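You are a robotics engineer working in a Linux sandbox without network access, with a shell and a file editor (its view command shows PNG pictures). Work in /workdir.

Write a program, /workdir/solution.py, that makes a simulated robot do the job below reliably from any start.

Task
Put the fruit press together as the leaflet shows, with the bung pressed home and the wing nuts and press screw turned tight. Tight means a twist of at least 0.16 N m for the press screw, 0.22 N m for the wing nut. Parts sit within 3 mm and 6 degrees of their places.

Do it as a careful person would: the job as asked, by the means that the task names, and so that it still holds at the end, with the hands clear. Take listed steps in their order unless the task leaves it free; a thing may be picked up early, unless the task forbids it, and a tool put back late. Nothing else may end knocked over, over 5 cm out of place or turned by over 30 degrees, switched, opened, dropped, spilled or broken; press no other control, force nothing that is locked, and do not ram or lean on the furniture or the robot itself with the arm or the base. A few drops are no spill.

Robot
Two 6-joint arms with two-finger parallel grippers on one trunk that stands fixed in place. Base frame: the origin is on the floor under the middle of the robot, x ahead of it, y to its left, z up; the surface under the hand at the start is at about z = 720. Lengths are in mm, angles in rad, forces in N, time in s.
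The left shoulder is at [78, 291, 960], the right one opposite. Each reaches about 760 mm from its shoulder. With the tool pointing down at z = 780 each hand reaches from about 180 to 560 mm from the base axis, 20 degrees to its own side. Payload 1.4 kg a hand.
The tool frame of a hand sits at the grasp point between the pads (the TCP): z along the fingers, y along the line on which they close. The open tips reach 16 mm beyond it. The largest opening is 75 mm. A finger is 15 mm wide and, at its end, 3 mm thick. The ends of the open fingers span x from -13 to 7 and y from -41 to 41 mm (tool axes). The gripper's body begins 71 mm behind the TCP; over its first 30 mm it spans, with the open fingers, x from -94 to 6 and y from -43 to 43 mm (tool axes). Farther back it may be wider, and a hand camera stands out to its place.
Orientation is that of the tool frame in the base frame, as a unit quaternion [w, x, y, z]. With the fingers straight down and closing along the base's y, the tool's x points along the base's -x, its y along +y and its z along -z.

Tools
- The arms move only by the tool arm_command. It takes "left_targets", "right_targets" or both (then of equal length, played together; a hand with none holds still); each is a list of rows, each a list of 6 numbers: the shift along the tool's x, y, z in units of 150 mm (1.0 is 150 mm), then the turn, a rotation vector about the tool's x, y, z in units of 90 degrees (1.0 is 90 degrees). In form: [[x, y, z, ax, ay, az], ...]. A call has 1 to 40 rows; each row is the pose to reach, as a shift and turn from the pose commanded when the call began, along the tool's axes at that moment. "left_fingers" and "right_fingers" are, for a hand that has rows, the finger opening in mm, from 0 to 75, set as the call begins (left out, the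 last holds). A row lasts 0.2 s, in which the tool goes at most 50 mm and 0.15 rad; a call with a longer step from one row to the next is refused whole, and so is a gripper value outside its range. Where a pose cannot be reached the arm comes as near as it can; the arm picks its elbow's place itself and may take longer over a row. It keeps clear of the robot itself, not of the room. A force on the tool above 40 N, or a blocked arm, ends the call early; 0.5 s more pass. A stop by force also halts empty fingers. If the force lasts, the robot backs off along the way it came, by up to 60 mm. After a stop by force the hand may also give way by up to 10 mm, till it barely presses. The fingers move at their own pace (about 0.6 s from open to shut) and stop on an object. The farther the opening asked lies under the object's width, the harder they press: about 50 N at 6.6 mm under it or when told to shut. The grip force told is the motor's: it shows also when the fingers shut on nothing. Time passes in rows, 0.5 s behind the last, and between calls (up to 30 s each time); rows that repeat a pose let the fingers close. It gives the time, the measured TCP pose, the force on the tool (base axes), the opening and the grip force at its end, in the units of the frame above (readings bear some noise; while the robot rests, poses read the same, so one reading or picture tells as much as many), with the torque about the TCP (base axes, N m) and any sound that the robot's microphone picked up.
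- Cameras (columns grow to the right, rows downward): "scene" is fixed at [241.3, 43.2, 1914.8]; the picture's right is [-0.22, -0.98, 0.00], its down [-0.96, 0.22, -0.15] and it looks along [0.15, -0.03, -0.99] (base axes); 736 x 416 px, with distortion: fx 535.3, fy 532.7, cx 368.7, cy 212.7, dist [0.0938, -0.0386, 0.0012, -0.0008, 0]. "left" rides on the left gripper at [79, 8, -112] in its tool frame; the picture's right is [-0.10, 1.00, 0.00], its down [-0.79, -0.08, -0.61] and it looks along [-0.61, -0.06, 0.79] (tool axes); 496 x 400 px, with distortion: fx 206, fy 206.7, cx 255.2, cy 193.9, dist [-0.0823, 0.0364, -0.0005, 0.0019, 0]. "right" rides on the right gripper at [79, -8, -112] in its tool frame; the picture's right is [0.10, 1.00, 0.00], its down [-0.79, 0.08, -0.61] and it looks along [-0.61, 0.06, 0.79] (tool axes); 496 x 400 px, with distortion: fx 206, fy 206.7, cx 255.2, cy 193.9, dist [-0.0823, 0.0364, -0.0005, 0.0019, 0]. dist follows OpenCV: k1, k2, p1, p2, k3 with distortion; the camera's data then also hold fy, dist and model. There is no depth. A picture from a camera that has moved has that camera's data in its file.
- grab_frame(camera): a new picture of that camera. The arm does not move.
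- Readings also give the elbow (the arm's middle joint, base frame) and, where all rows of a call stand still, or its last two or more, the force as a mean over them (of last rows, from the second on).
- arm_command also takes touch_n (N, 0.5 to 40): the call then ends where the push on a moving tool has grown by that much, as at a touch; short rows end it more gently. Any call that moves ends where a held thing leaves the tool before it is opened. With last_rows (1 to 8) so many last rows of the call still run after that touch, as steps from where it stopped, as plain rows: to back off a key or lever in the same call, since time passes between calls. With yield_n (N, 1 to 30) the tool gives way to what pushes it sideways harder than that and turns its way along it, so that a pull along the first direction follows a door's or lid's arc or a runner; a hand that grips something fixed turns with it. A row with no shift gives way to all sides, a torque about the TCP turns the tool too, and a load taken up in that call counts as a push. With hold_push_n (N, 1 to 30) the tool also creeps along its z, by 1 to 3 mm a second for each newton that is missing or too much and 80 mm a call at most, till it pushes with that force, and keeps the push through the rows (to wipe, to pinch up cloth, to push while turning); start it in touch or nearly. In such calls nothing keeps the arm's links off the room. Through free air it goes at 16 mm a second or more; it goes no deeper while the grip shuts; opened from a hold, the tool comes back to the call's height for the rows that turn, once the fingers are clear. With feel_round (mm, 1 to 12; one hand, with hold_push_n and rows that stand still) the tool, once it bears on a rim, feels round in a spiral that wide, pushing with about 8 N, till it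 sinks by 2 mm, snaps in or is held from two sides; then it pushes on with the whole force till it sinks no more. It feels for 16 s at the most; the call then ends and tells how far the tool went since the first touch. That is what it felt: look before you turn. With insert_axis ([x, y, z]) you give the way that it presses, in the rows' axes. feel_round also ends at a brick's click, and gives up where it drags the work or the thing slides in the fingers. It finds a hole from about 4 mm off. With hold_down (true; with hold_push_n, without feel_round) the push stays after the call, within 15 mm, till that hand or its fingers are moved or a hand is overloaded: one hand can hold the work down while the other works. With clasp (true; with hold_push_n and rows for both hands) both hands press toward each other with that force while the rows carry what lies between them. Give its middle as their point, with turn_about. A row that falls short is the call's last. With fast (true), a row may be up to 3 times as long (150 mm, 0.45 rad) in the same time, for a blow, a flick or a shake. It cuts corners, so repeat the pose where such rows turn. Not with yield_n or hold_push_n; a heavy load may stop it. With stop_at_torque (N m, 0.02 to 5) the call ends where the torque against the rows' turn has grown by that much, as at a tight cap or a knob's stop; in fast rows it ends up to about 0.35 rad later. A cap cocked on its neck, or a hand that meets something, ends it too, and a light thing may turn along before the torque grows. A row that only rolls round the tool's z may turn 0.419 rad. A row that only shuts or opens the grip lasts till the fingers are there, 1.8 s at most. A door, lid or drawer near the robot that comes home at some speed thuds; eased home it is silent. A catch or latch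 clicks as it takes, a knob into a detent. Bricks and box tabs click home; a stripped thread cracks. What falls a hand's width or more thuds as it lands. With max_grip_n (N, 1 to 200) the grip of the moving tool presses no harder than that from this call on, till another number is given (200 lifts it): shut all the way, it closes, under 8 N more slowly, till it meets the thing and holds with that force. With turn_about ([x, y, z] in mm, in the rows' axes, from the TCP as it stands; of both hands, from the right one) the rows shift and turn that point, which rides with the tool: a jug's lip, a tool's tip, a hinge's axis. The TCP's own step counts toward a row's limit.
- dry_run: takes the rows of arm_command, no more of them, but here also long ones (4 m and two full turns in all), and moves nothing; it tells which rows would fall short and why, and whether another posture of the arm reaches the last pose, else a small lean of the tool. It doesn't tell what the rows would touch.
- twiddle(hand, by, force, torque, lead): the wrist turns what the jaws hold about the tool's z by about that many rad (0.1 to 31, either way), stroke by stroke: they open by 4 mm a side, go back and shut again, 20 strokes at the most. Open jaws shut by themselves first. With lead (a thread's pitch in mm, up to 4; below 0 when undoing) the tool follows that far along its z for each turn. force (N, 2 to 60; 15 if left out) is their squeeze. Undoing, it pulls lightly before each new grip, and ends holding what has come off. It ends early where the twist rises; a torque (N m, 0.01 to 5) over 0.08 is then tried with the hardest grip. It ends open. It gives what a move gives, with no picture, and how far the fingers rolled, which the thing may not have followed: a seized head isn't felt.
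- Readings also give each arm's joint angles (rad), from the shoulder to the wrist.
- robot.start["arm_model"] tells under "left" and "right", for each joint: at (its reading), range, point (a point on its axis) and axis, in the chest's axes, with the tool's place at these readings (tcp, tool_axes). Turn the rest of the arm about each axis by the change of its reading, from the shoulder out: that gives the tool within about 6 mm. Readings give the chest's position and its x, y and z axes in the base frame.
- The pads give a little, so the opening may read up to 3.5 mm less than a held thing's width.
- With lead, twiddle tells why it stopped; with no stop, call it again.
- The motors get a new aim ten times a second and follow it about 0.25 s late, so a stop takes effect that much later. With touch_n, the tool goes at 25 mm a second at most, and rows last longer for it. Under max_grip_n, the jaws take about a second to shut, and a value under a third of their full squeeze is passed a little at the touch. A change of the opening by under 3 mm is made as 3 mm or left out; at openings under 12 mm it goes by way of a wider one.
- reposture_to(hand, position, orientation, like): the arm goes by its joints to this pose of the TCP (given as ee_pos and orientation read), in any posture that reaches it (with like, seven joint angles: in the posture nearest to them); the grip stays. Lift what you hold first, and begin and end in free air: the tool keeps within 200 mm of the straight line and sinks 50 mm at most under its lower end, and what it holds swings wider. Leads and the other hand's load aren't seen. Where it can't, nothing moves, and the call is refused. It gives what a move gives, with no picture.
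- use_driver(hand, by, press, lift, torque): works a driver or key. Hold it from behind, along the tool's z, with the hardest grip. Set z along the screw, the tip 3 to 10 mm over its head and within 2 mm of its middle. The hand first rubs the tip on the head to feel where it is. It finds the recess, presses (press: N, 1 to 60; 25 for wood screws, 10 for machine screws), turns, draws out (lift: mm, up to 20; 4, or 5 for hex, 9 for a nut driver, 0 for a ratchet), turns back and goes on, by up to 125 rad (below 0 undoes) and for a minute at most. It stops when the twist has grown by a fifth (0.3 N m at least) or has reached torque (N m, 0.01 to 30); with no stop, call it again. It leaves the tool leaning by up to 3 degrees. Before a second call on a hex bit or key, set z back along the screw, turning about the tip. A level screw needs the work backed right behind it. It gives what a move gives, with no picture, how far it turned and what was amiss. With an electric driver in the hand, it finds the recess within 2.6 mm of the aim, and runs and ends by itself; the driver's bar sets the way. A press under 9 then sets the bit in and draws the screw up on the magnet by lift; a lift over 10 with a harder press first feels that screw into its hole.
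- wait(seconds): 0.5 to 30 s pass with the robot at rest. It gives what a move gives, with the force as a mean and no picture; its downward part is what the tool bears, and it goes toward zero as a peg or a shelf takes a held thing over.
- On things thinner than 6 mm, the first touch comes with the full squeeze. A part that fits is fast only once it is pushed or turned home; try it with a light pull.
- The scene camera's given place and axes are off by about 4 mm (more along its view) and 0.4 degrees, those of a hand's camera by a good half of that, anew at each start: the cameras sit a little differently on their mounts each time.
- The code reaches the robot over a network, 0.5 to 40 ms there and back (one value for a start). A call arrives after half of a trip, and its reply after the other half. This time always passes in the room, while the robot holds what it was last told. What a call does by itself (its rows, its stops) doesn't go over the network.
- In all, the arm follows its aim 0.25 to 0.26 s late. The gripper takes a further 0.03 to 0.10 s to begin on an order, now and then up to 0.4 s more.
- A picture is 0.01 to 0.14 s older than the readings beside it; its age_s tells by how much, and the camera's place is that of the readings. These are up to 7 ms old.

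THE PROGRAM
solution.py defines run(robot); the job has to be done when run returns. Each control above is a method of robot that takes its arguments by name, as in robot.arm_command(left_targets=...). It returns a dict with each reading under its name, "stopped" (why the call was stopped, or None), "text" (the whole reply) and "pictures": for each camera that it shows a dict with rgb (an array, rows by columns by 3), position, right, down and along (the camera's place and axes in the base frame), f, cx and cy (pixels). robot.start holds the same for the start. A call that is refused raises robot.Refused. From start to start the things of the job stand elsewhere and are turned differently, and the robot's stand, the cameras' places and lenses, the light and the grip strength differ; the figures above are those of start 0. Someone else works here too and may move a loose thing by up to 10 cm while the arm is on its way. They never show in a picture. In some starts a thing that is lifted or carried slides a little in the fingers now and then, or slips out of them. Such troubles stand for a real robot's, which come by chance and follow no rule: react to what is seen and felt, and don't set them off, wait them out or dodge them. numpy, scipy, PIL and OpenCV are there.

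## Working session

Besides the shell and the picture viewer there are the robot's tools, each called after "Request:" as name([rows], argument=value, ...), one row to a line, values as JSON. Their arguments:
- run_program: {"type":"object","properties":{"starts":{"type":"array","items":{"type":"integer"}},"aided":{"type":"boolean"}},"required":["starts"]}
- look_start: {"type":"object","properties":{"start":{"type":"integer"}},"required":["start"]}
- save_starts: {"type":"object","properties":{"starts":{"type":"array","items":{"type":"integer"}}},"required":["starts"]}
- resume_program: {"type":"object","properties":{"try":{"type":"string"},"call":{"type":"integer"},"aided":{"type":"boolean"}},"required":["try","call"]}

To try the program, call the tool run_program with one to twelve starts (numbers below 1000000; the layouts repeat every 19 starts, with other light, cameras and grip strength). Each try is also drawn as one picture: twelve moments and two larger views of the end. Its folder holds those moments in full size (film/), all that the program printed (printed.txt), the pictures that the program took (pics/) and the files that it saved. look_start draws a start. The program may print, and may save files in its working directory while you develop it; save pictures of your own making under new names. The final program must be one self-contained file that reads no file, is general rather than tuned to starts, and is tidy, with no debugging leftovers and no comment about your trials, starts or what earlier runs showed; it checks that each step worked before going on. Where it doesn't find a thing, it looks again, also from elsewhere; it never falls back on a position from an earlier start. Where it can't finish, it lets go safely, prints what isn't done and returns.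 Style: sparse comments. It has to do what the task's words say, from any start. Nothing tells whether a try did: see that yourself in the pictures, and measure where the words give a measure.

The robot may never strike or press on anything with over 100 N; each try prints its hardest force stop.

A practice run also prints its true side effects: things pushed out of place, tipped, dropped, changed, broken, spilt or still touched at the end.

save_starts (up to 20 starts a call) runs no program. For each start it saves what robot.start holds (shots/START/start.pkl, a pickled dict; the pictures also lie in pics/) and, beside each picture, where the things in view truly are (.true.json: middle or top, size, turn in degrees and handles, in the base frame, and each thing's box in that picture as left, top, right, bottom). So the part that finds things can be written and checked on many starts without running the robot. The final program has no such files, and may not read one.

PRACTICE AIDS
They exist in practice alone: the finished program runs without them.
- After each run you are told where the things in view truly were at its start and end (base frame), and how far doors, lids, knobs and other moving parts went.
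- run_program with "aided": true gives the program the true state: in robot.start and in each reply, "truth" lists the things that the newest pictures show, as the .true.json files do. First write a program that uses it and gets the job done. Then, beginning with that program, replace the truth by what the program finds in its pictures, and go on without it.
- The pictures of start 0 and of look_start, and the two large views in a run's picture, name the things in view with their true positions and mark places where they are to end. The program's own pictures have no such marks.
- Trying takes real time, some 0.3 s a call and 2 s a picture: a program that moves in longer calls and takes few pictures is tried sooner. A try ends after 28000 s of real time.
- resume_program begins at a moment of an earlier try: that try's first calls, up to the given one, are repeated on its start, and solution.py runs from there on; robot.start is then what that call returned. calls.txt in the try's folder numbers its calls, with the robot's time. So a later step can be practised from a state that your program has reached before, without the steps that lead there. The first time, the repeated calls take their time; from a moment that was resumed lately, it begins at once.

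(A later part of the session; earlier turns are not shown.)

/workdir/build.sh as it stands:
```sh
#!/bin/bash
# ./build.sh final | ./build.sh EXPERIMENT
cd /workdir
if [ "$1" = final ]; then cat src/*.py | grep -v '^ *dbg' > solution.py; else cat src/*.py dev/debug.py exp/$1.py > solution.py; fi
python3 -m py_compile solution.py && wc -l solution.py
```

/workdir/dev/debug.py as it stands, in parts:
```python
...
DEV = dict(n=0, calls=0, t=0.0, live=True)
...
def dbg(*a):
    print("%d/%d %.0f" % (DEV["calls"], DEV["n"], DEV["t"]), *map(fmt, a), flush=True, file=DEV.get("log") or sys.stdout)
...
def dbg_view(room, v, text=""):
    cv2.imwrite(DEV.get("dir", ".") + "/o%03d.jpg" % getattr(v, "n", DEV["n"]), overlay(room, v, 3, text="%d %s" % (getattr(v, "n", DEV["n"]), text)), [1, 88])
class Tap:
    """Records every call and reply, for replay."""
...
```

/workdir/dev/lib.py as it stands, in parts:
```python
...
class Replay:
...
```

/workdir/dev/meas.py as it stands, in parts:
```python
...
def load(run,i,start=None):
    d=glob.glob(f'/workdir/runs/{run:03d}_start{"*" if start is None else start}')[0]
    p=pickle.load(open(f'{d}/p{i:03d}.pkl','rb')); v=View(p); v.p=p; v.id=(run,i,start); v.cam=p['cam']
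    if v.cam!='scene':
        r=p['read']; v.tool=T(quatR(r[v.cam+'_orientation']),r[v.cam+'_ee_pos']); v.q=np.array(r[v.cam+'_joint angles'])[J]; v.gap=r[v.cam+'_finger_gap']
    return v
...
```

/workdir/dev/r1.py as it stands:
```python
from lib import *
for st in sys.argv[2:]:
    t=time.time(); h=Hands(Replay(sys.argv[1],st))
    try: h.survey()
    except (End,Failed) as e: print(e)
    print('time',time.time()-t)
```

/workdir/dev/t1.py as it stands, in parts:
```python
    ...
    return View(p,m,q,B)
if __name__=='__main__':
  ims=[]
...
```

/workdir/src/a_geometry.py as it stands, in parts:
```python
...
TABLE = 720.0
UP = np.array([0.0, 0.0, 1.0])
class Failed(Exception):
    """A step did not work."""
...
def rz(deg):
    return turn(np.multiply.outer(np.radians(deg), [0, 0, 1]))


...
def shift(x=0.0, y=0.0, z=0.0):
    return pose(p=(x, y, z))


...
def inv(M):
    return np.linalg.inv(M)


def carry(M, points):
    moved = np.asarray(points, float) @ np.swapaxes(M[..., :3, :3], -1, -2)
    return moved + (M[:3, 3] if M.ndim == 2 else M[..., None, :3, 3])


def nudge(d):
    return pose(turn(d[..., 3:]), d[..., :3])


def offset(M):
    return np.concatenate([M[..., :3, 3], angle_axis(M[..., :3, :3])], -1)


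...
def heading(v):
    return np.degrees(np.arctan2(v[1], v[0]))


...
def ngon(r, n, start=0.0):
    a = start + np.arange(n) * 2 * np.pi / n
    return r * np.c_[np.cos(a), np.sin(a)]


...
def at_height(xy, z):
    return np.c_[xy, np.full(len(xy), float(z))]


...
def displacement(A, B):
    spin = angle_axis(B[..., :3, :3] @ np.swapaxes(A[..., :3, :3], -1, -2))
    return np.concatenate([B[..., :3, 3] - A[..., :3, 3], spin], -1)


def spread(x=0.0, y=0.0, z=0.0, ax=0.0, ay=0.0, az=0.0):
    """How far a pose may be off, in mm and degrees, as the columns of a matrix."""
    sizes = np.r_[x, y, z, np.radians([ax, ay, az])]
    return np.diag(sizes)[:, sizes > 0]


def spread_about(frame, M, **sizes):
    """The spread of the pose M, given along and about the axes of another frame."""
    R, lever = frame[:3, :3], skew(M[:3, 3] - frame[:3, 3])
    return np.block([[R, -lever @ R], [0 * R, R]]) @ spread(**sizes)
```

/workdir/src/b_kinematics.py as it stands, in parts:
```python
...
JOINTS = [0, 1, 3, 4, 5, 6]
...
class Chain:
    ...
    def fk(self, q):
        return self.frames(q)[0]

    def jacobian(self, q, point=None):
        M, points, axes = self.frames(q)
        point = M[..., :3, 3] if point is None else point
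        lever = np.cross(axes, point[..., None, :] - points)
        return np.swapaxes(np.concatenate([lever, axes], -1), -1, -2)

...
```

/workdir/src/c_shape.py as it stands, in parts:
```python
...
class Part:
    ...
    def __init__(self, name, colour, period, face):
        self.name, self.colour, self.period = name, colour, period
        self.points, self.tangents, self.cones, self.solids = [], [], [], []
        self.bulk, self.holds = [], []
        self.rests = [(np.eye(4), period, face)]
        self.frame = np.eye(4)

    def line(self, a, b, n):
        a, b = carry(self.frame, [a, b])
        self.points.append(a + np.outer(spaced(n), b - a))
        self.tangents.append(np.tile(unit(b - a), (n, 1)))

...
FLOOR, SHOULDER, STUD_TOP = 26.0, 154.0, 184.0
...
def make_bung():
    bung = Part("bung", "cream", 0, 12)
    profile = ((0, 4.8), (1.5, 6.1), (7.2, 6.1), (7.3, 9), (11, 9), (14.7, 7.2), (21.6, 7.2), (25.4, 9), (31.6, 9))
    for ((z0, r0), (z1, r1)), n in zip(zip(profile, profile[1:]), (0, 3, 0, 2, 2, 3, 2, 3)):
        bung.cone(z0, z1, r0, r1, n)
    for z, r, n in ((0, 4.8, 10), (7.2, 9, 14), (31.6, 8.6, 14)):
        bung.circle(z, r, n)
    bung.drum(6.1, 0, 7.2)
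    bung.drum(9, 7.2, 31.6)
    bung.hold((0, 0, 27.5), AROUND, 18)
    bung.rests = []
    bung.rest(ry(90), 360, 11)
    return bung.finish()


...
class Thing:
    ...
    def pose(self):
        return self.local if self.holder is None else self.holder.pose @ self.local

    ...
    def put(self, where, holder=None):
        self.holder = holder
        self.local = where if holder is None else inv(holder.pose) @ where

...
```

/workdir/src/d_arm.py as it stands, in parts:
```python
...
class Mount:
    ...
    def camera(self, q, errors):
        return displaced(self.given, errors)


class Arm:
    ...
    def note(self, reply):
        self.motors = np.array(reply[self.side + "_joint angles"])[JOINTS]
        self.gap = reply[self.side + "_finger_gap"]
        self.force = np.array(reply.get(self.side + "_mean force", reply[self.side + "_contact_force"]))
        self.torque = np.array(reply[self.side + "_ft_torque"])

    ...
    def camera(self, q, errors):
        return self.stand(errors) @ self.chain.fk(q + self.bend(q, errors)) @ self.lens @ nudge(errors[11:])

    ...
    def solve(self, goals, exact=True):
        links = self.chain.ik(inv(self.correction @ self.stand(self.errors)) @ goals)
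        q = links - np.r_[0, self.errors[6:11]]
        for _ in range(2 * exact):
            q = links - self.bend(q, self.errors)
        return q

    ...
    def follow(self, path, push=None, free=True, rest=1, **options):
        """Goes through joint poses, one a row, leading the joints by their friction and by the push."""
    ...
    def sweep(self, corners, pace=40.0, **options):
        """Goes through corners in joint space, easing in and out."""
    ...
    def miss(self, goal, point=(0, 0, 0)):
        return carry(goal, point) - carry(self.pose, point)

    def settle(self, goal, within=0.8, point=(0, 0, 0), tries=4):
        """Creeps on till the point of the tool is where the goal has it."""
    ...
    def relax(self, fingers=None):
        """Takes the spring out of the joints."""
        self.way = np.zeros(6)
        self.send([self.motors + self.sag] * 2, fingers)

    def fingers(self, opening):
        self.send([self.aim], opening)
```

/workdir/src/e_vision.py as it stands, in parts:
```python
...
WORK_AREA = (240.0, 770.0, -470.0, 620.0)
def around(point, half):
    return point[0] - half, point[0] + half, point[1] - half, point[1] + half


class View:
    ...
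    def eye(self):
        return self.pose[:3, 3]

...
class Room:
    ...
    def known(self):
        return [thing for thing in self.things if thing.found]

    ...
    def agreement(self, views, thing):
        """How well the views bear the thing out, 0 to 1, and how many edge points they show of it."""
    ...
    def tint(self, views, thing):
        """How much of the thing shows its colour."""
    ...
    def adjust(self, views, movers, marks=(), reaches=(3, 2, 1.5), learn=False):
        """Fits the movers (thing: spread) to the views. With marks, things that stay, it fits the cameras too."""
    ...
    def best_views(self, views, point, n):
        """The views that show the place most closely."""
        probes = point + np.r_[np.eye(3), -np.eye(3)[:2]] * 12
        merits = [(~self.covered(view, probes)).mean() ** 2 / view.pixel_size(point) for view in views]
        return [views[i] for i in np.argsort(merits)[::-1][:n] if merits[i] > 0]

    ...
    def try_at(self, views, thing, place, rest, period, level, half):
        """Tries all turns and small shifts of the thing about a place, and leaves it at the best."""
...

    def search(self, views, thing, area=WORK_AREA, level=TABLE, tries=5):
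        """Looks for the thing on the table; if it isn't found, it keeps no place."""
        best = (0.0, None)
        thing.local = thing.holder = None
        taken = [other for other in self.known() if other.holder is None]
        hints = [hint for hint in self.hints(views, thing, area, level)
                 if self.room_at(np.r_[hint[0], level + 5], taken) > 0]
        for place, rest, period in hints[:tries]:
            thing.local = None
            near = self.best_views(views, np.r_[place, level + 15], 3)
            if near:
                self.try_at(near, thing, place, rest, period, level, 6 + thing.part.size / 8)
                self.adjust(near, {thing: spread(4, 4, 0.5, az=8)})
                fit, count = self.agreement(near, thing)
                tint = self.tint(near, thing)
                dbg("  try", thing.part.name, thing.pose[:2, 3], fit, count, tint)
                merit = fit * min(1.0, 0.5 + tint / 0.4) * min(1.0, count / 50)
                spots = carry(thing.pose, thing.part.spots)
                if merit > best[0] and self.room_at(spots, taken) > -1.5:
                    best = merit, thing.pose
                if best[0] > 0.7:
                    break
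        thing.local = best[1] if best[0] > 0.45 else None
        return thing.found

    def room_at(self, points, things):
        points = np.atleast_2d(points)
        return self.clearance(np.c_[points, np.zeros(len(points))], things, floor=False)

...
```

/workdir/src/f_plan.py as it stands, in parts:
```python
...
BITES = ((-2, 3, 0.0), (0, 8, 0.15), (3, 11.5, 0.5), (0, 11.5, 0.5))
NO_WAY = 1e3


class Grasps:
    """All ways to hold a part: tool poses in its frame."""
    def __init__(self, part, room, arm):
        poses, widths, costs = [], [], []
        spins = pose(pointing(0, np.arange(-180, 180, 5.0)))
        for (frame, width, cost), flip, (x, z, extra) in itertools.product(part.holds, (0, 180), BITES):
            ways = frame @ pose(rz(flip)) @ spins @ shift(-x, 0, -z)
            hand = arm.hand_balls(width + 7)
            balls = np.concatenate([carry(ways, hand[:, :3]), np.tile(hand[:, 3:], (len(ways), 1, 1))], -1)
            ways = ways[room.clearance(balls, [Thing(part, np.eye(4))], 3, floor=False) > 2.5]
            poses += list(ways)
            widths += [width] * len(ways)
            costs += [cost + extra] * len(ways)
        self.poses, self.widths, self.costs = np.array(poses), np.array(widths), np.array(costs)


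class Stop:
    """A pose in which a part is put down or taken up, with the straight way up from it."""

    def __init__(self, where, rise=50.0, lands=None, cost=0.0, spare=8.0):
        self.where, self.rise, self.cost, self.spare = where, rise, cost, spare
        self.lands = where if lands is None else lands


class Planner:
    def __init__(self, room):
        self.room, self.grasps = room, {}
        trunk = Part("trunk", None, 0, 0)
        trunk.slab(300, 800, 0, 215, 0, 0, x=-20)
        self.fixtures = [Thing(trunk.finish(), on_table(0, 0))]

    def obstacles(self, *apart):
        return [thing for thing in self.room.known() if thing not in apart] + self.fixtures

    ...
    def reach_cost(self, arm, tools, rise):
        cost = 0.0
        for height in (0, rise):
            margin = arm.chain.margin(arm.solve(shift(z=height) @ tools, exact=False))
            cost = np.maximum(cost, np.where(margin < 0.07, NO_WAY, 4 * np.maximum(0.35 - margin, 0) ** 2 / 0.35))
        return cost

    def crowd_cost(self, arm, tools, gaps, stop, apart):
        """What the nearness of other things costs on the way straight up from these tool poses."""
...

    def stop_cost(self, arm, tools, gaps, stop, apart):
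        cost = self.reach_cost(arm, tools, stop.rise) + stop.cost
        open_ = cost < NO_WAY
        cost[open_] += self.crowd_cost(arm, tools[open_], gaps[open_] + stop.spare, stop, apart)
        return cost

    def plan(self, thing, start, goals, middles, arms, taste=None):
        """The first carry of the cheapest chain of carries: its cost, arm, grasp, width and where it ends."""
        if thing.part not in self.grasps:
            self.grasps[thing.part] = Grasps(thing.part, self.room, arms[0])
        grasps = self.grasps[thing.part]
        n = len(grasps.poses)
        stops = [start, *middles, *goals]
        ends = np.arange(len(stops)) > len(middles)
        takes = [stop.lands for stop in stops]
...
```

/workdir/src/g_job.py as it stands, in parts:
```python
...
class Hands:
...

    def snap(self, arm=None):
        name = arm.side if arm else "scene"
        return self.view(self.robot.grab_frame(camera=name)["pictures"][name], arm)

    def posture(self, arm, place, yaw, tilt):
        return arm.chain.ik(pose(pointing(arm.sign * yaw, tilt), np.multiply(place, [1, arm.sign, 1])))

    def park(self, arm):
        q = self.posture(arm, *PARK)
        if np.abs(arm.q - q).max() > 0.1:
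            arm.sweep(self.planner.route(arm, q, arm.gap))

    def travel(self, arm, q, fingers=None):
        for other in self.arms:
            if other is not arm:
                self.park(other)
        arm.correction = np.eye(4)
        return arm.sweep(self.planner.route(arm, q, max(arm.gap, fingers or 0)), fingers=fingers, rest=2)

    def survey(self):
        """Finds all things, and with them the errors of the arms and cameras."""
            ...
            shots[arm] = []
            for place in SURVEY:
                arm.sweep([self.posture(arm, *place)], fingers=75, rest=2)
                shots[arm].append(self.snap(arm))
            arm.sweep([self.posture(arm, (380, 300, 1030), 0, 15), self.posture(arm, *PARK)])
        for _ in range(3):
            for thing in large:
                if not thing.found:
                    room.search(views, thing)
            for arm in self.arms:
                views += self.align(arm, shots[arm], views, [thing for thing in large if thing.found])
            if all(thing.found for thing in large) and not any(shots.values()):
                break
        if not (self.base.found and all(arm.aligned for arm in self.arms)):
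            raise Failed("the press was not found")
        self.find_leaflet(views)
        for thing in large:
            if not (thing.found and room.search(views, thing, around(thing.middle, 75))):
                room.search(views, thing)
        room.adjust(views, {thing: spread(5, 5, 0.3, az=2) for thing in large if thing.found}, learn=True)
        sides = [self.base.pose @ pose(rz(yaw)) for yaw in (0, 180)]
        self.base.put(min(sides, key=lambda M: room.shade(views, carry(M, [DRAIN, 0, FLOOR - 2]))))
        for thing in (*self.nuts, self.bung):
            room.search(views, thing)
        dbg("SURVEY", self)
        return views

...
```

```bash
cd /workdir; python3 - <<'E'
p='src/d_arm.py'; s=open(p).read()
s=s.replace('''        self.motors = np.array(reply[self.side + "_joint angles"])[JOINTS]
''','''        q = np.array(reply[self.side + "_joint angles"])[JOINTS]
        J, rounding = self.chain.jacobian(q)[:3], reply[self.side + "_ee_pos"] - self.chain.fk(q)[:3, 3]
        self.motors = q + J.T @ np.linalg.solve(J @ J.T + 9e4 * np.eye(3) * 0.05, rounding)
'''.replace("9e4 * np.eye(3) * 0.05","5e3 * np.eye(3)"))
open(p,'w').write(s)

p='src/e_vision.py'; s=open(p).read()
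a=s.index("    def search("); b=s.index("    def room_at(")
s=s[:a]+'''    def merit(self, views, thing):
        fit, count = self.agreement(views, thing)
        return fit * min(1.0, 0.5 + self.tint(views, thing) / 0.4) * min(1.0, count / 50 if len(views) > 1 else count / 25)

    def refine(self, views, thing, reaches=(3, 2, 1.5)):
        """Fits a thing that rests on something level, also turned end for end, and tells how well it fits."""
        results, centre = [], pose(p=thing.middle)
        for start in [thing.pose] + [centre @ pose(rz(180)) @ inv(centre) @ thing.pose] * thing.part.lopsided:
            thing.put(start, thing.holder)
            self.adjust(views, {thing: spread(4, 4, 0.4, az=8)}, reaches=reaches)
            results.append((self.merit(views, thing), thing.local))
        merit, thing.local = max(results, key=lambda result: result[0])
        return merit

    def search(self, views, thing, area=WORK_AREA, level=TABLE, least=0.42, tries=5):
        """Looks for the thing on the table; if it isn't found, it keeps no place."""
        best = (least, None)
        thing.local = thing.holder = None
        taken = self.known()
        hints = [hint for hint in self.hints(views, thing, area, level)
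                 if self.room_at(np.r_[hint[0], level + 5], taken) > 0]
        for place, rest, period in hints[:tries]:
            thing.local = None
            near = self.best_views(views, np.r_[place, level + 15], 3)
            if near:
                self.try_at(near, thing, place, rest, period, level, 6 + thing.part.size / 8)
                merit = self.refine(near, thing)
                dbg("  try", thing, merit)
                if merit > best[0] and self.room_at(carry(thing.pose, thing.part.spots), taken) > -1.5:
                    best = merit, thing.pose
                if best[0] > 0.62:
                    break
        thing.local = best[1]
        return thing.found

'''+s[b:]
open(p,'w').write(s)
p='src/c_shape.py'; s=open(p).read()
s=s.replace("        self.bulk, self.holds = [], []\n","        self.bulk, self.holds, self.lopsided = [], [], False\n")
s=s.replace("    bung.rests = []\n","    bung.rests, bung.lopsided = [], True\n")
open(p,'w').write(s)

p='src/f_plan.py'; s=open(p).read()
a=s.index("class Stop:"); b=s.index("class Planner:")
s=s[:a]+'''class Stop:
    """A pose in which a part is put down or taken up. It is reached from above, the last way (entry) in touch."""

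    def __init__(self, local, on=None, entry=0.0, lands=None, cost=0.0, spare=8.0):
        self.local, self.on, self.entry, self.cost, self.spare = local, on, entry, cost, spare
        self.lands = lands

    @property
    def where(self):
        return self.local if self.on is None else self.on.pose @ self.local

    @property
    def rise(self):
        return max(self.entry + 24, ABOVE_ALL - self.where[2, 3])


'''+s[b:]
s=s.replace("NO_WAY = 1e3\n","NO_WAY = 1e3\nABOVE_ALL = TABLE + 135\n")
a=s.index("    def plan(")
s=s[:a]+'''    def plan(self, thing, goals, middles, arms, taste=None):
        """The first carry of the cheapest chain of carries: its cost, arm, grasp, width and where it ends."""
        if thing.part not in self.grasps:
            self.grasps[thing.part] = Grasps(thing.part, self.room, arms[0])
        grasps = self.grasps[thing.part]
        poses, widths, costs = grasps.poses, grasps.widths, grasps.costs
        holder = thing.holder if thing.holder in arms else None
        if holder:
            poses, widths, costs = np.r_[poses, [inv(thing.local)]], np.r_[widths, holder.gap + 2], np.r_[costs, 0]
        n = len(poses)
        stops = [Stop(thing.pose, spare=14), *middles, *goals]
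        ends = np.arange(len(stops)) > len(middles)
        puts = [stop.where for stop in stops]
        takes = [where if stop.lands is None else stop.lands for stop, where in zip(stops, puts)]
        edge = np.array([[8, 0, 16, 1], [-5, 0, 16, 1], [-94, 0, -48, 1], [100, 0, -125, 1.0]]).T

        def first_guess(where, stop):
            tools = where @ poses
            above = (tools[:, 2] @ edge).min(1) > TABLE - 0.5
            cost = np.full((len(arms), n), NO_WAY)
            for row, arm in zip(cost, arms):
                row[above] = self.reach_cost(arm, tools[above], stop.rise)
            return cost.ravel()

        table = np.full((2, len(stops), len(arms) * n), NO_WAY)
        for i, stop in enumerate(stops):
            if i:
                table[1, i] = first_guess(puts[i], stop) + stop.cost
            if i and not ends[i]:
                table[0, i] = table[1, i] - stop.cost if stop.lands is None else first_guess(takes[i], stop)
            elif i and taste:
                table[1, i] += np.concatenate([taste(arm, puts[i] @ poses) for arm in arms])
        if not holder:
            table[0, 0] = first_guess(takes[0], stops[0])
        checked = table >= NO_WAY
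        if holder:
            table[0, 1:, n - 1::n] = NO_WAY
            table[0, 0, arms.index(holder) * n + n - 1] = 0
        holding = np.tile(costs, len(arms)) + 2.0
        for _ in range(400):
            reached, chains = np.where(np.arange(len(stops)), NO_WAY, 0.0), []
            for _ in range(3 if middles else 1):
                lifted = reached[:, None] + table[0]
                held = lifted.min(0) + holding
                total = held + table[1]
                reached = total.min(1)
                chains.append((np.where(ends, reached, 2 * NO_WAY), total, lifted))
            last = int(np.argmin([chain[0].min() for chain in chains]))
            cost, i = chains[last][0].min(), chains[last][0].argmin()
            if cost >= NO_WAY:
                return None
            sure = True
            for _, total, lifted in chains[last::-1]:
                g, end = total[i].argmin(), i
                i = lifted[:, g].argmin()
                merit = lifted[i] + holding + table[1, end]
                for side, row in ((0, i), (1, end)):
                    if not checked[side, row, g]:
                        sure = False
                        batch = np.argsort(np.where(checked[side, row], 2 * NO_WAY, merit))[:120]
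                        batch = batch[~checked[side, row, batch] & (merit[batch] < NO_WAY)]
                        checked[side, row, batch] = True
                        for k, arm in enumerate(arms):
                            own = batch[batch // n == k]
                            tools = (takes, puts)[side][row] @ poses[own % n]
                            gaps = widths[own % n] + (stops[row].spare if side else stops[0].spare)
                            table[side, row, own] += self.crowd_cost(arm, tools, gaps, stops[row], [thing])
            if sure:
                dbg("plan", thing.part.name, float(cost), "carries", last + 1, arms[g // n], "tilts", tilt_of(takes[0] @ poses[g % n]), tilt_of(puts[end] @ poses[g % n]), "width", widths[g % n], "to", puts[end])
                return cost, arms[g // n], poses[g % n], widths[g % n], stops[end]
        return None
'''
s=s.replace('''    def stop_cost(self, arm, tools, gaps, stop, apart):
        cost = self.reach_cost(arm, tools, stop.rise) + stop.cost
        open_ = cost < NO_WAY
        cost[open_] += self.crowd_cost(arm, tools[open_], gaps[open_] + stop.spare, stop, apart)
        return cost

''','')
open(p,'w').write(s)
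p='dev/debug.py'; s=open(p).read()
s+='''def tilt_of(M): return "(hd %.0f tilt %.0f)" % (heading(np.cross(M[:3, 1], UP)), np.degrees(np.arctan2(M[2, 0], -M[2, 2]) * -1))
def save_state(h, name):
    th = h.room.things; ref = lambda x: None if x is None else x.side if isinstance(x, Arm) else th.index(x)
    pickle.dump(dict(things=[(t.local, ref(t.holder)) for t in th], scene=(h.scene.errors, h.scene.doubt), dev={k: DEV[k] for k in ("n", "calls", "t")},
        arms=[{k: (ref(v) if k == "cargo" else v) for k, v in vars(a).items() if k not in ("robot", "chain")} for a in h.arms],
        extra={k: v for k, v in vars(h).items() if k in ("spots",)}), open(name, "wb"))
def load_state(h, name):
    S = pickle.load(open(name, "rb")); th = h.room.things
    ref = lambda x: None if x is None else getattr(h, x) if isinstance(x, str) else th[x]
    for t, (l, o) in zip(th, S["things"]): t.local, t.holder = l, ref(o)
    h.scene.errors, h.scene.doubt = S["scene"]; DEV.update(S["dev"]); vars(h).update(S["extra"])
    for a, d in zip(h.arms, S["arms"]): vars(a).update(d); a.cargo = ref(a.cargo)
'''
open(p,'w').write(s)
E
cat > exp/survey.py <<'E'
def run(robot):
    h=Hands(Tap(robot)); h.survey(); save_state(h,'survey.pkl')
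    print(' '.join(t.part.name for t in h.room.things if not t.found) or 'all')
E
./build.sh survey; cd dev; python3 r1.py 11 7 | grep -v "align" | grep "bung\|time" | cut -c1-200
```

```text
1523 solution.py
25/11 38   try bung[473.0 -330.7 729.4 yaw 127.9 slant 90.0] 0.42
25/11 38   try bung[657.2 599.3 729.0 yaw 94.8 slant 90.0] 0.25
25/11 38 SURVEY base[490.6 63.4 720.3 yaw 0.2 slant 0.0] rack[536.1 -191.9 720.3 yaw 0.1 slant 0.0] basket cage[521.0 311.3 719.9 yaw 66.3 slant 0.0] cross beam[368.8 57.6 720.4 yaw 112.4 slant 0.0] p
time 21.287349462509155
```

```bash
cd /workdir; python3 - <<'E'
p='src/g_job.py'; s=open(p).read()
s=s.replace("            room.search(views, thing)\n        dbg(\"SURVEY\", self)\n        return views\n","            room.search(views, thing, least=0.33)\n        dbg(\"SURVEY\", self)\n        return views\n")
s=s.replace('''    def snap(self, arm=None):
        name = arm.side if arm else "scene"
        return self.view(self.robot.grab_frame(camera=name)["pictures"][name], arm)
''','''    def snap(self, arm=None):
        name = arm.side if arm else "scene"
        return self.view(self.robot.grab_frame(camera=name)["pictures"][name], arm)

    def look(self, arm, marks=()):
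        """A picture by the hand's camera. Where it shows the marks, they correct the hand's place."""
        arm.correction = np.eye(4)
        view = self.snap(arm)
        if marks:
            given = view.pose
            self.room.adjust([view], {}, marks, reaches=(3.5, 2.5, 1.5))
            arm.correction = view.pose @ inv(given)
            dbg("  camera", displacement(arm.pose, arm.correction @ arm.pose)[:3], np.degrees(offset(arm.correction)[3:]), self.room.agreement([view], marks[0]))
        return view
''')
s=s.replace("        return arm.sweep(self.planner.route","        arm.sweep(self.planner.route")
open(p,'w').write(s)
E
cat > src/h_carry.py <<'E'


# ---------------------------------------------------------------- taking and putting

class Carrier(Hands):
    def spot(self, view, thing):
        """Fits a standing thing to the view. False if it isn't there."""
        room, before = self.room, thing.local
        if thing.holder is not None:
            room.adjust([view], {thing.holder: spread(2, 2, 0.4, az=0.7)}, reaches=(3, 2))
            room.adjust([view], {thing: spread(0.7, 0.7, 0.3, 1.5, 1.5, 2)}, reaches=(2, 1.5))
            merit = room.merit([view], thing)
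        else:
            merit = room.refine([view], thing, reaches=(4, 3, 2, 1.5))
        dbg("  spot", thing, merit)
        dbg_view(room, view)
        if merit < 0.4:
            thing.local = before
        return merit >= 0.4

    def take(self, arm, thing, grasp, width):
        rise, opening = Stop(thing.pose).rise, width + 14
        self.travel(arm, arm.solve(shift(z=rise) @ thing.pose @ grasp), opening)
        tip = carry(thing.pose @ grasp, [[8, 0, 16], [-5, 0, 16], [-94, 0, -48]])[:, 2].min()
        close = min(carry(thing.pose, thing.part.corners)[:, 2].max() + 8 - tip, 45)
        for height in (close, 0):
            planned = thing.pose
            if not self.spot(self.look(arm), thing):
                thing.local = None
                raise Failed(f"the {thing.part.name} is not where it was")
            if np.abs(carry(thing.pose @ grasp, [0, 0, 0]) - carry(planned @ grasp, [0, 0, 0])).max() > 10:
                raise Failed(f"the {thing.part.name} lies otherwise")
            goal = shift(z=height) @ thing.pose @ grasp
            if not height:
                arm.settle(shift(z=close) @ goal, 1.2)
            arm.line(goal, 20 if height else 8)
        arm.settle(goal, 1.0, (0, 0, 10), 2)
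        dbg("  at grasp", arm.miss(goal))
        error = offset(inv(arm.pose) @ goal) * [1, 0, 1, 0, 1, 0]
        arm.fingers(0)
        dbg("  gap", arm.gap, width)
        if not -5 < arm.gap - width < 2.5:
            arm.fingers(opening)
            raise Failed(f"the {thing.part.name} was missed")
        thing.holder, thing.local, arm.cargo = arm, nudge(error) @ inv(grasp), thing
        arm.line(shift(z=rise) @ arm.pose, 15, free=False)

    def inspect(self, arm, view):
        """Fits the held thing to the view."""
        room, thing = self.room, arm.cargo
        before = thing.local
        room.adjust([view], {thing: spread_about(arm.pose, thing.pose, x=1.2, y=1, z=1.2, ax=1, ay=4, az=1)})
        fit, count = room.agreement([view], thing)
        change = offset(thing.local @ inv(before))
        dbg("  in hand", change[:3], np.degrees(change[3:]), fit, count)
        dbg_view(room, view)

    def sight(self, arm, stop):
        """Looks at the held thing and its place together; gives the tool's pose that puts it there."""
        view = self.look(arm, [self.base] if stop.on else [])
        if stop.on not in (None, self.base):
            self.room.adjust([view], {stop.on: spread(0.7, 0.7, 0.2, az=0.5)}, reaches=(2, 1.5))
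        self.inspect(arm, view)
        return stop.where @ inv(arm.cargo.local)

    def approach(self, arm, stop):
        """Brings the held thing to just above the place where it enters."""
        self.travel(arm, arm.solve(shift(z=stop.rise) @ stop.where @ inv(arm.cargo.local)))
        above = shift(z=stop.entry + 5)
        goal = self.sight(arm, stop)
        arm.line(above @ goal, 12)
        for _ in range(3 if stop.on else 0):
            arm.settle(above @ goal, 0.6, arm.cargo.local[:3, 3])
            goal = self.sight(arm, stop)
            dbg("  off", arm.miss(above @ goal, arm.cargo.local[:3, 3]))
            if np.linalg.norm(arm.miss(goal, arm.cargo.local[:3, 3])[:2]) < 0.9:
                break
        return goal

    def lower(self, arm, goal, entry):
        """Lowers the held thing into its place, feeling round where it catches."""
        point = arm.cargo.local[:3, 3]
        for height in [h for h in (entry - 7, entry - 25, entry - 52) if h > 3] + [-1.5]:
            arm.line(shift(z=height) @ goal, 5 if height > entry - 10 else 8, free=False)
            dbg("  lower", height, arm.miss(goal, point), arm.force)
            for radius in (1.0, 2.0, 3.0, None):
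                left = -arm.miss(goal, point)[2]
                if left < max(height, 0) + 1.8:
                    break
                if radius is None:
                    raise Failed(f"the {arm.cargo.part.name} doesn't go in")
                circle = at_height(np.r_[ngon(radius, 8), [[0, 0]]], max(height, left - 6))
                arm.follow(arm.solve(pose(p=circle) @ goal), push=[0, 0, -2, 0, 0, 0], free=False)
                dbg("  wiggle", radius, arm.miss(goal, point), arm.force)

    def release(self, arm, stop):
        thing = arm.cargo
        arm.relax()
        arm.fingers(arm.gap + stop.spare + 3)
        thing.put(stop.where if stop.lands is None else stop.lands, stop.on)
        arm.cargo = None
        arm.line(shift(z=stop.rise) @ arm.pose, 15, free=False)

    def bring(self, thing, goals, middles=(), taste=None):
        """Carries the thing to just above one of the goals, if need be putting it down to take it anew."""
        for _ in range(8):
            plan = self.planner.plan(thing, goals, middles, self.arms, taste)
            if plan is None:
                raise Failed(f"no way to carry the {thing.part.name}")
            _, arm, grasp, width, stop = plan
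            if arm.cargo is None:
                self.take(arm, thing, grasp, width)
            goal = self.approach(arm, stop)
            if stop in goals:
                return arm, stop, goal
            self.lower(arm, goal, stop.entry)
            self.release(arm, stop)
        raise Failed(f"the {thing.part.name} can't be taken the right way")

    def place(self, thing, goals, middles=(), taste=None):
        arm, stop, goal = self.bring(thing, goals, middles, taste)
        self.lower(arm, goal, stop.entry)
        self.release(arm, stop)
        view = self.look(arm, [self.base])
        self.room.adjust([view], {thing: spread(2, 2, 2, 2, 2, 2)})
        error = offset(inv(stop.where) @ thing.pose)
        dbg("PLACED", thing, error[:3], np.degrees(error[3:]), self.room.agreement([view], thing))
        dbg_view(self.room, view)
        thing.put(stop.where, stop.on)
E
cat > exp/e1.py <<'E'
def run(robot):
    h=Carrier(Tap(robot)); h.survey(); save_state(h,'survey.pkl')
    b=h.base
    for thing,goals in ((h.strainer,[Stop(shift(z=FLOOR),b,14)]),(h.cage,[Stop(pose(rz(a),(0,0,FLOOR)),b,14) for a in (90,-90)]),
        (h.ram,[Stop(shift(z=FLOOR+20),b,52)]),(h.beam,[Stop(pose(rz(a),(0,0,SHOULDER)),b,30) for a in (90,-90)])):
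        try: h.place(thing,goals)
        except Failed as e: print(thing.part.name,e); return
E
./build.sh e1; cd dev; cat > p1.py <<'E'
from lib import *
import io,contextlib
def state(st):
    f=f'/workdir/tmp/s{st}.pkl'; h=Carrier(Replay(11,st))
    if not os.path.exists(f):
        with contextlib.redirect_stdout(io.StringIO()): h.survey()
        save_state(h,f)
    load_state(h,f); return h
if __name__=='__main__':
  for st in (2,7,8,10):
    h=state(st); b=h.base; print(st)
    for thing,goals in ((h.strainer,[Stop(shift(z=FLOOR),b,14)]),(h.cage,[Stop(pose(rz(a),(0,0,FLOOR)),b,14) for a in (90,-90)]),
        (h.ram,[Stop(shift(z=FLOOR+20),b,52)]),(h.beam,[Stop(pose(rz(a),(0,0,SHOULDER)),b,30) for a in (90,-90)])):
        t=time.time(); p=h.planner.plan(thing,goals,[],h.arms); print('   ',thing.part.name,p is not None,round(time.time()-t,1),len(h.planner.grasps[thing.part].poses))
        thing.put((p[4] if p else goals[0]).where,b)
E
python3 p1.py | cut -c1-200
```

```text
1667 solution.py
2
25/11 40 plan strainer disc 3.05 carries 1 left tilts (hd -45 tilt 10) (hd -45 tilt 10) width 34 to [487.7 60.3 746.4 yaw 0.1 slant 0.0]
    strainer disc True 0.5 960Traceback (most recent call last):
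  File "/workdir/dev/p1.py", line 14, in <module>
    t=time.time(); p=h.planner.plan(thing,goals,[],h.arms); print('   ',thing.part.name,p is not None,round(time.time()-t,1),len(h.planner.grasps[thing.part].poses))
                     ~~~~~~~~~~~~~~^^^^^^^^^^^^^^^^^^^^^^^
  File "/workdir/src/f_plan.py", line 143, in plan
    table[1, i] = first_guess(puts[i], stop) + stop.cost
                  ~~~~~~~~~~~^^^^^^^^^^^^^^^
  File "/workdir/src/f_plan.py", line 133, in first_guess
    tools = where @ poses
            ~~~~~~^~~~~~~
ValueError: matmul: Input operand 1 has a mismatch in its core dimension 0, with gufunc signature (n?,k),(k,m?)->(n?,m?) (size 0 is different from 4)
```

```bash
cd /workdir; sed -i 's/hand = arm.hand_balls(width + 7)/hand = arm.hand_balls(width + 10)/' src/f_plan.py; cd dev; python3 p1.py | cut -c1-200
```

```text
2
25/11 40 plan strainer disc 3.05 carries 1 left tilts (hd -45 tilt 10) (hd -45 tilt 10) width 34 to [487.7 60.3 746.4 yaw 0.1 slant 0.0]
    strainer disc True 0.5 960
25/11 40 plan basket cage 2.00 carries 1 left tilts (hd -39 tilt 35) (hd 45 tilt 35) width 18.10 to [487.7 60.3 746.4 yaw 90.1 slant 0.0]
    basket cage True 0.2 984
25/11 40 plan press ram 2.00 carries 1 left tilts (hd -60 tilt 25) (hd -60 tilt 25) width 29.60 to [487.7 60.3 766.4 yaw 0.1 slant 0.0]
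    press ram True 0.6 4320
25/11 40 plan cross beam 2.98 carries 1 left tilts (hd -88 tilt 30) (hd -90 tilt 30) width 32 to [487.7 60.3 874.4 yaw 90.1 slant 0.0]
    cross beam True 0.1 344
7
25/11 38 plan strainer disc 3.13 carries 1 left tilts (hd -59 tilt 15) (hd -60 tilt 15) width 34 to [490.6 63.4 746.3 yaw 0.2 slant 0.0]
    strainer disc True 0.4 960
25/11 38 plan basket cage 2.00 carries 1 left tilts (hd 21 tilt 35) (hd 45 tilt 35) width 18.10 to [490.6 63.4 746.3 yaw 90.2 slant 0.0]
    basket cage True 0.3 984
25/11 38 plan press ram 2.00 carries 1 left tilts (hd -74 tilt 25) (hd -75 tilt 25) width 29.60 to [490.6 63.4 766.3 yaw 0.2 slant 0.0]
    press ram True 0.3 4320
25/11 38 plan cross beam 4.24 carries 1 left tilts (hd -68 tilt 50) (hd -90 tilt 50) width 32 to [490.6 63.4 874.3 yaw 90.2 slant 0.0]
    cross beam True 0.1 344
8
25/11 39 plan strainer disc 3.01 carries 1 left tilts (hd -30 tilt 10) (hd -30 tilt 10) width 34 to [488.0 109.4 746.3 yaw 0.0 slant 0.0]
    strainer disc True 0.4 960
25/11 39 plan basket cage 2.00 carries 1 left tilts (hd 45 tilt 35) (hd 45 tilt 35) width 18.10 to [488.0 109.4 746.3 yaw 90.0 slant 0.0]
    basket cage True 0.3 984
25/11 39 plan press ram 2.00 carries 1 left tilts (hd -75 tilt 20) (hd -75 tilt 20) width 29.60 to [488.0 109.4 766.3 yaw 0.0 slant 0.0]
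    press ram True 0.3 4320
25/11 39 plan cross beam 3.05 carries 1 left tilts (hd -87 tilt -15) (hd 90 tilt -15) width 32 to [488.0 109.4 874.3 yaw -90.0 slant 0.0]
    cross beam True 0.1 344Traceback (most recent call last):
  File "/workdir/dev/p1.py", line 11, in <module>
    h=state(st); b=h.base; print(st)
  File "/workdir/dev/p1.py", line 6, in state
    with contextlib.redirect_stdout(io.StringIO()): h.survey()
                                                    ~~~~~~~~^^
  File "/workdir/src/g_job.py", line 94, in survey
    sides = [self.base.pose @ pose(rz(yaw)) for yaw in (0, 180)]
             ~~~~~~~~~~~~~~~^~~~~~~~~~~~~~~
ValueError: matmul: Input operand 0 does not have enough dimensions (has 0, gufunc core with signature (n?,k),(k,m?)->(n?,m?) requires 1)
```

```bash
cd /workdir; python3 - <<'E'
p='src/g_job.py'; s=open(p).read()
s=s.replace('''            if not (thing.found and room.search(views, thing, around(thing.middle, 75))):
                room.search(views, thing)
''','''            if thing is not self.base and not (thing.found and room.search(views, thing, around(thing.middle, 75))):
                room.search(views, thing)
''')
open(p,'w').write(s)
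E
./build.sh e1
```

```text
1667 solution.py
```

Request:
run_program(starts=[2])

```text
start 2: the program ran to its end; ended at 89 s after 48 calls; force stops 0; side effects: none; picture: runs/015_start2/film.png
truly, at the start (base frame, mm): strainer disc middle [354.0, 331.0, 730.0], turned -166.0 degrees; basket cage middle [514.0, 386.0, 756.0], turned -174.0 degrees; stave middle [496.0, -132.0, 773.0], turned 0.0 degrees; stave middle [496.0, -174.0, 773.0], turned 0.0 degrees; stave middle [496.0, -216.0, 773.0], turned 0.0 degrees; stave middle [496.0, -258.0, 773.0], turned 0.0 degrees; stave middle [540.0, -132.0, 773.0], turned 0.0 degrees; stave middle [540.0, -174.0, 773.0], turned 0.0 degrees; stave middle [540.0, -216.0, 773.0], turned 0.0 degrees; stave middle [540.0, -258.0, 773.0], turned 0.0 degrees; stave middle [584.0, -132.0, 773.0], turned 0.0 degrees; stave middle [584.0, -174.0, 773.0], turned 0.0 degrees; stave middle [584.0, -216.0, 773.0], turned 0.0 degrees; stave middle [584.0, -258.0, 773.0], turned 0.0 degrees; press ram middle [403.0, 135.0, 764.0], turned 87.0 degrees; cross beam middle [283.0, 48.0, 733.0], turned -88.0 degrees
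truly, at the end (base frame, mm): strainer disc middle [495.0, 61.0, 756.0], turned -165.0 degrees; basket cage middle [514.0, 386.0, 756.0], turned -174.0 degrees; stave middle [496.0, -132.0, 773.0], turned 0.0 degrees; stave middle [496.0, -174.0, 773.0], turned 0.0 degrees; stave middle [496.0, -216.0, 773.0], turned 0.0 degrees; stave middle [496.0, -258.0, 773.0], turned 0.0 degrees; stave middle [540.0, -132.0, 773.0], turned 0.0 degrees; stave middle [540.0, -174.0, 773.0], turned 0.0 degrees; stave middle [540.0, -216.0, 773.0], turned 0.0 degrees; stave middle [540.0, -258.0, 773.0], turned 0.0 degrees; stave middle [584.0, -132.0, 773.0], turned 0.0 degrees; stave middle [584.0, -174.0, 773.0], turned 0.0 degrees; stave middle [584.0, -216.0, 773.0], turned 0.0 degrees; stave middle [584.0, -258.0, 773.0], turned 0.0 degrees; press ram middle [403.0, 135.0, 764.0], turned 87.0 degrees; cross beam middle [283.0, 48.0, 733.0], turned -88.0 degrees
basket cage the basket cage is not where it was
```

```bash
cd /workdir; sed -n '/SURVEY/,$p' runs/015_start2/log.txt | tail -n +4 | cut -c1-180
```

```text
25/11 40 plan strainer disc 3.04 carries 1 left tilts (hd -45 tilt 10) (hd -45 tilt 10) width 34 to [487.6 60.0 746.2 yaw 0.1 slant 0.0]
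27/12 58   spot strainer disc[346.8 330.6 720.1 yaw -0.7 slant 0.0] 0.83
29/13 61   spot strainer disc[347.0 330.3 720.2 yaw -0.8 slant 0.0] 0.84
30/13 62   at grasp [0.05 0.05 0.39]
31/13 64   gap 32.80 34
34/14 70   camera [-1.39 -0.4   0.21] [-0.03  0.01 -0.19] (np.float64(0.527206349061818), 143)
34/14 70   in hand [ 0.11  1.49 -0.13] [ 0.13  0.25 -0.  ] 0.67 77
37/15 74   camera [-0.2   0.71 -0.13] [-0.06  0.05  0.06] (np.float64(0.35477705116978375), 144)
37/15 74   in hand [-0.33  0.43  0.16] [0.04 0.07 0.01] 0.62 77
37/15 74   off [-1.92 -0.85 -0.5 ]
40/16 77   camera [-0.56 -0.01 -0.6 ] [0.05 0.06 0.07] (np.float64(0.4171853072193697), 148)
40/16 77   in hand [ 0.36 -0.13 -0.21] [ 0.07 -0.02 -0.02] 0.61 77
40/16 77   off [ 0.74  0.11 -0.3 ]
41/16 78   lower 7 [-1.07  0.41 -7.55] [-0.2 -0.3  0. ]
42/16 80   lower -1.50 [-1.06  0.41 -0.97] [ 0.6 -0.2  2.8]
46/17 84   camera [-0.44  0.25 -0.69] [0.09 0.02 0.15] (np.float64(0.7740889224630574), 190)
46/17 84 PLACED strainer disc[488.4 59.9 744.3 yaw 0.1 slant 0.4] [ 0.86 -0.16 -1.85] [0.21 0.3  0.  ] (np.float64(0.862026492618113), 95)
46/17 84 plan basket cage 2.00 carries 1 left tilts (hd -39 tilt 35) (hd 45 tilt 35) width 18.10 to [487.6 60.0 746.2 yaw 90.1 slant 0.0]
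48/18 88   spot basket cage[507.4 385.3 720.2 yaw 6.2 slant 0.0] 0.40
```

```bash
cd /workdir/runs/015_start2; python3 -c "
import cv2,numpy as np
a=cv2.imread('o017.jpg');b=cv2.imread('o018.jpg')
cv2.imwrite('/workdir/tmp/a.png',np.hstack([a[100:1100,200:1200],b[100:1100,300:1200]]))"
```

```text
(no output)
```

View /workdir/tmp/a.png

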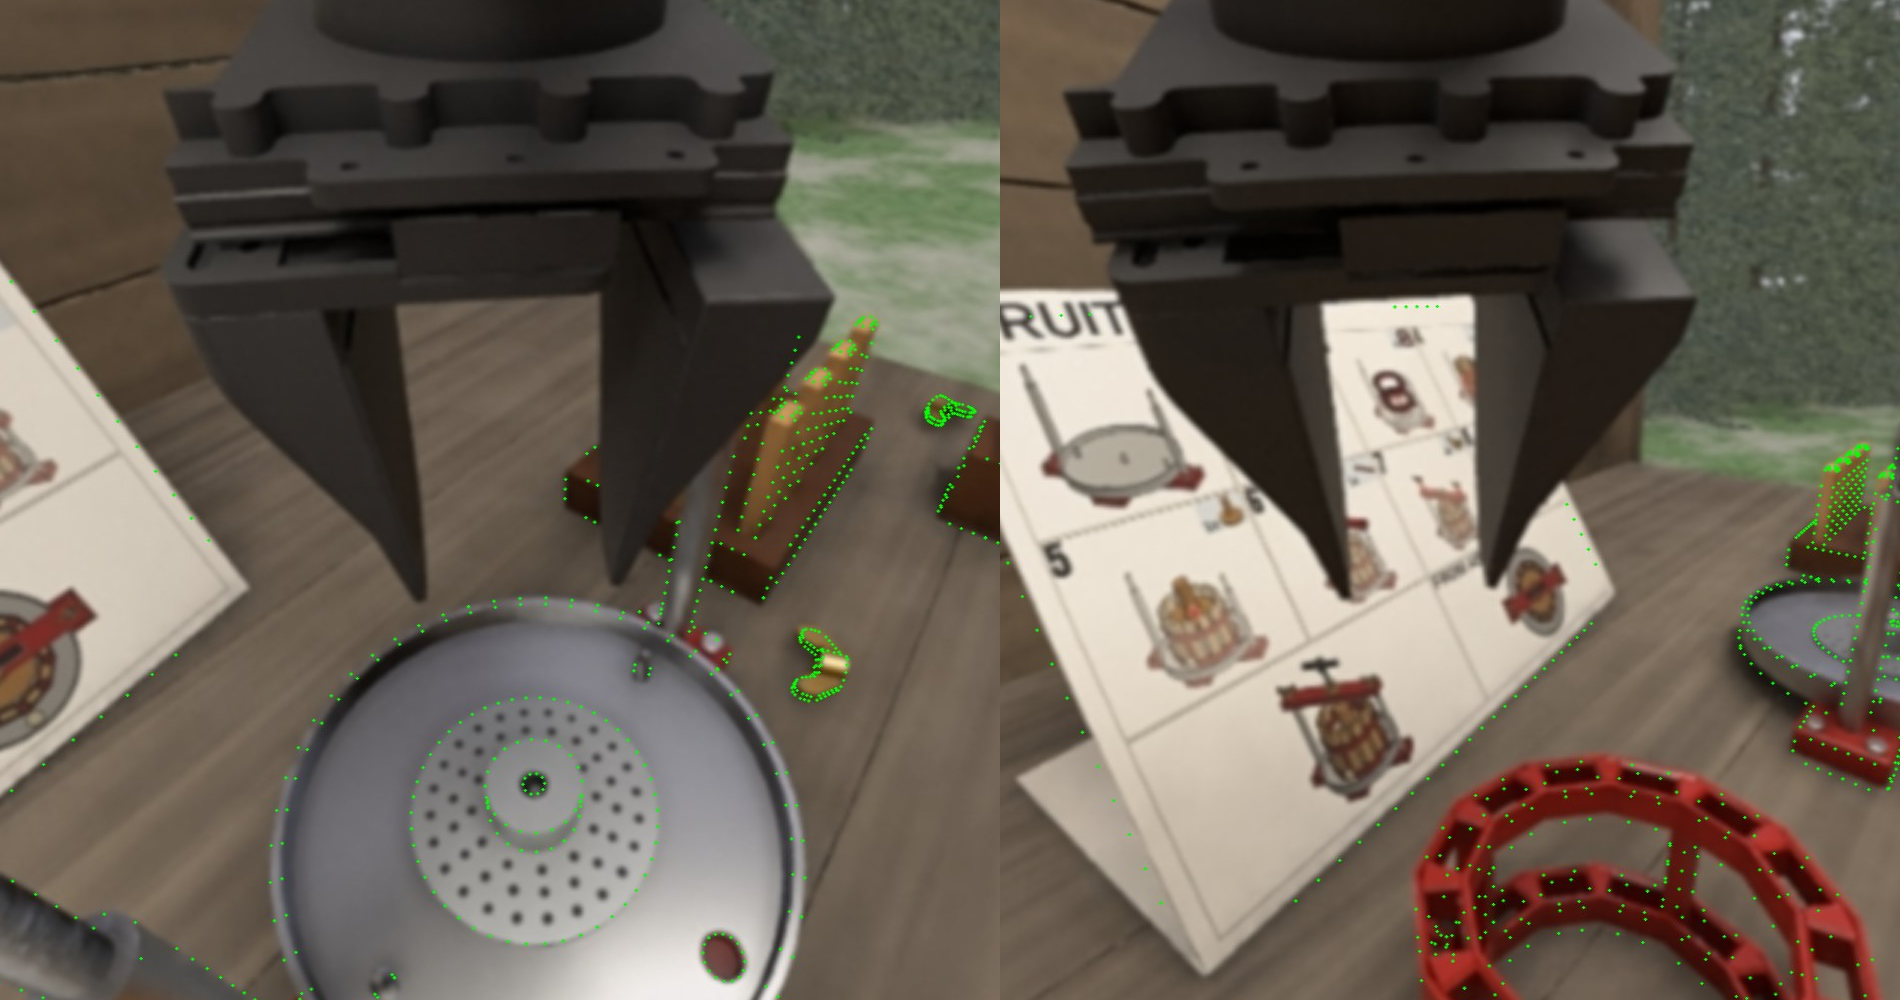

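```bash
cd /workdir; sed -i 's/if merit < 0.4:/if merit < 0.3:/; s/return merit >= 0.4/return merit >= 0.3/' src/h_carry.py; ./build.sh e1
```

```text
1667 solution.py
```

Request:
run_program(starts=[2])

```text
start 2: the program ran to its end; ended at 61 s after 29 calls; force stops 0; side effects: none; picture: runs/016_start2/film.png
truly, at the start (base frame, mm): strainer disc middle [354.0, 331.0, 730.0], turned -166.0 degrees; basket cage middle [514.0, 386.0, 756.0], turned -174.0 degrees; stave middle [496.0, -132.0, 773.0], turned 0.0 degrees; stave middle [496.0, -174.0, 773.0], turned 0.0 degrees; stave middle [496.0, -216.0, 773.0], turned 0.0 degrees; stave middle [496.0, -258.0, 773.0], turned 0.0 degrees; stave middle [540.0, -132.0, 773.0], turned 0.0 degrees; stave middle [540.0, -174.0, 773.0], turned 0.0 degrees; stave middle [540.0, -216.0, 773.0], turned 0.0 degrees; stave middle [540.0, -258.0, 773.0], turned 0.0 degrees; stave middle [584.0, -132.0, 773.0], turned 0.0 degrees; stave middle [584.0, -174.0, 773.0], turned 0.0 degrees; stave middle [584.0, -216.0, 773.0], turned 0.0 degrees; stave middle [584.0, -258.0, 773.0], turned 0.0 degrees; press ram middle [403.0, 135.0, 764.0], turned 87.0 degrees; cross beam middle [283.0, 48.0, 733.0], turned -88.0 degrees
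truly, at the end (base frame, mm): strainer disc middle [323.0, 424.0, 730.0], turned -167.0 degrees; basket cage middle [514.0, 386.0, 756.0], turned -174.0 degrees; stave middle [496.0, -132.0, 773.0], turned 0.0 degrees; stave middle [496.0, -174.0, 773.0], turned 0.0 degrees; stave middle [496.0, -216.0, 773.0], turned 0.0 degrees; stave middle [496.0, -258.0, 773.0], turned 0.0 degrees; stave middle [540.0, -132.0, 773.0], turned 0.0 degrees; stave middle [540.0, -174.0, 773.0], turned 0.0 degrees; stave middle [540.0, -216.0, 773.0], turned 0.0 degrees; stave middle [540.0, -258.0, 773.0], turned 0.0 degrees; stave middle [584.0, -132.0, 773.0], turned 0.0 degrees; stave middle [584.0, -174.0, 773.0], turned 0.0 degrees; stave middle [584.0, -216.0, 773.0], turned 0.0 degrees; stave middle [584.0, -258.0, 773.0], turned 0.0 degrees; press ram middle [403.0, 135.0, 764.0], turned 87.0 degrees; cross beam middle [283.0, 48.0, 733.0], turned -88.0 degrees
strainer disc the strainer disc is not where it was
```

```bash
cd /workdir; sed -n '/plan basket/,$p' runs/016_start2/log.txt | sed 's/np.float64//' | cut -c1-150
```

```text
(no output)
```

```bash
cd /workdir; tail -4 runs/016_start2/log.txt | cut -c1-150; tail -8 runs/016_start2/calls.txt | cut -c1-150
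```

```text
  right [ 5.87  1.8  -5.59 -0.07 -1.25 -0.02  0.21  0.16  3.01 -1.12 -6.14 -3.49  2.2   0.82  0.16  0.12  0.11]
25/11 40 plan strainer disc 3.04 carries 1 left tilts (hd -45 tilt 10) (hd -45 tilt 10) width 34 to [487.6 60.5 746.0 yaw 0.1 slant 0.0]
27/12 58   spot strainer disc[346.8 331.1 720.0 yaw -0.9 slant 0.0] 0.84
29/13 61   spot strainer disc[346.5 330.6 720.0 yaw -0.9 slant 0.0] 0.03
22 32.5 s grab_frame
23 35.4 s arm_command
24 35.5 s grab_frame
25 40.0 s arm_command
26 58.3 s arm_command
27 58.4 s grab_frame
28 60.8 s arm_command
29 60.9 s grab_frame
```

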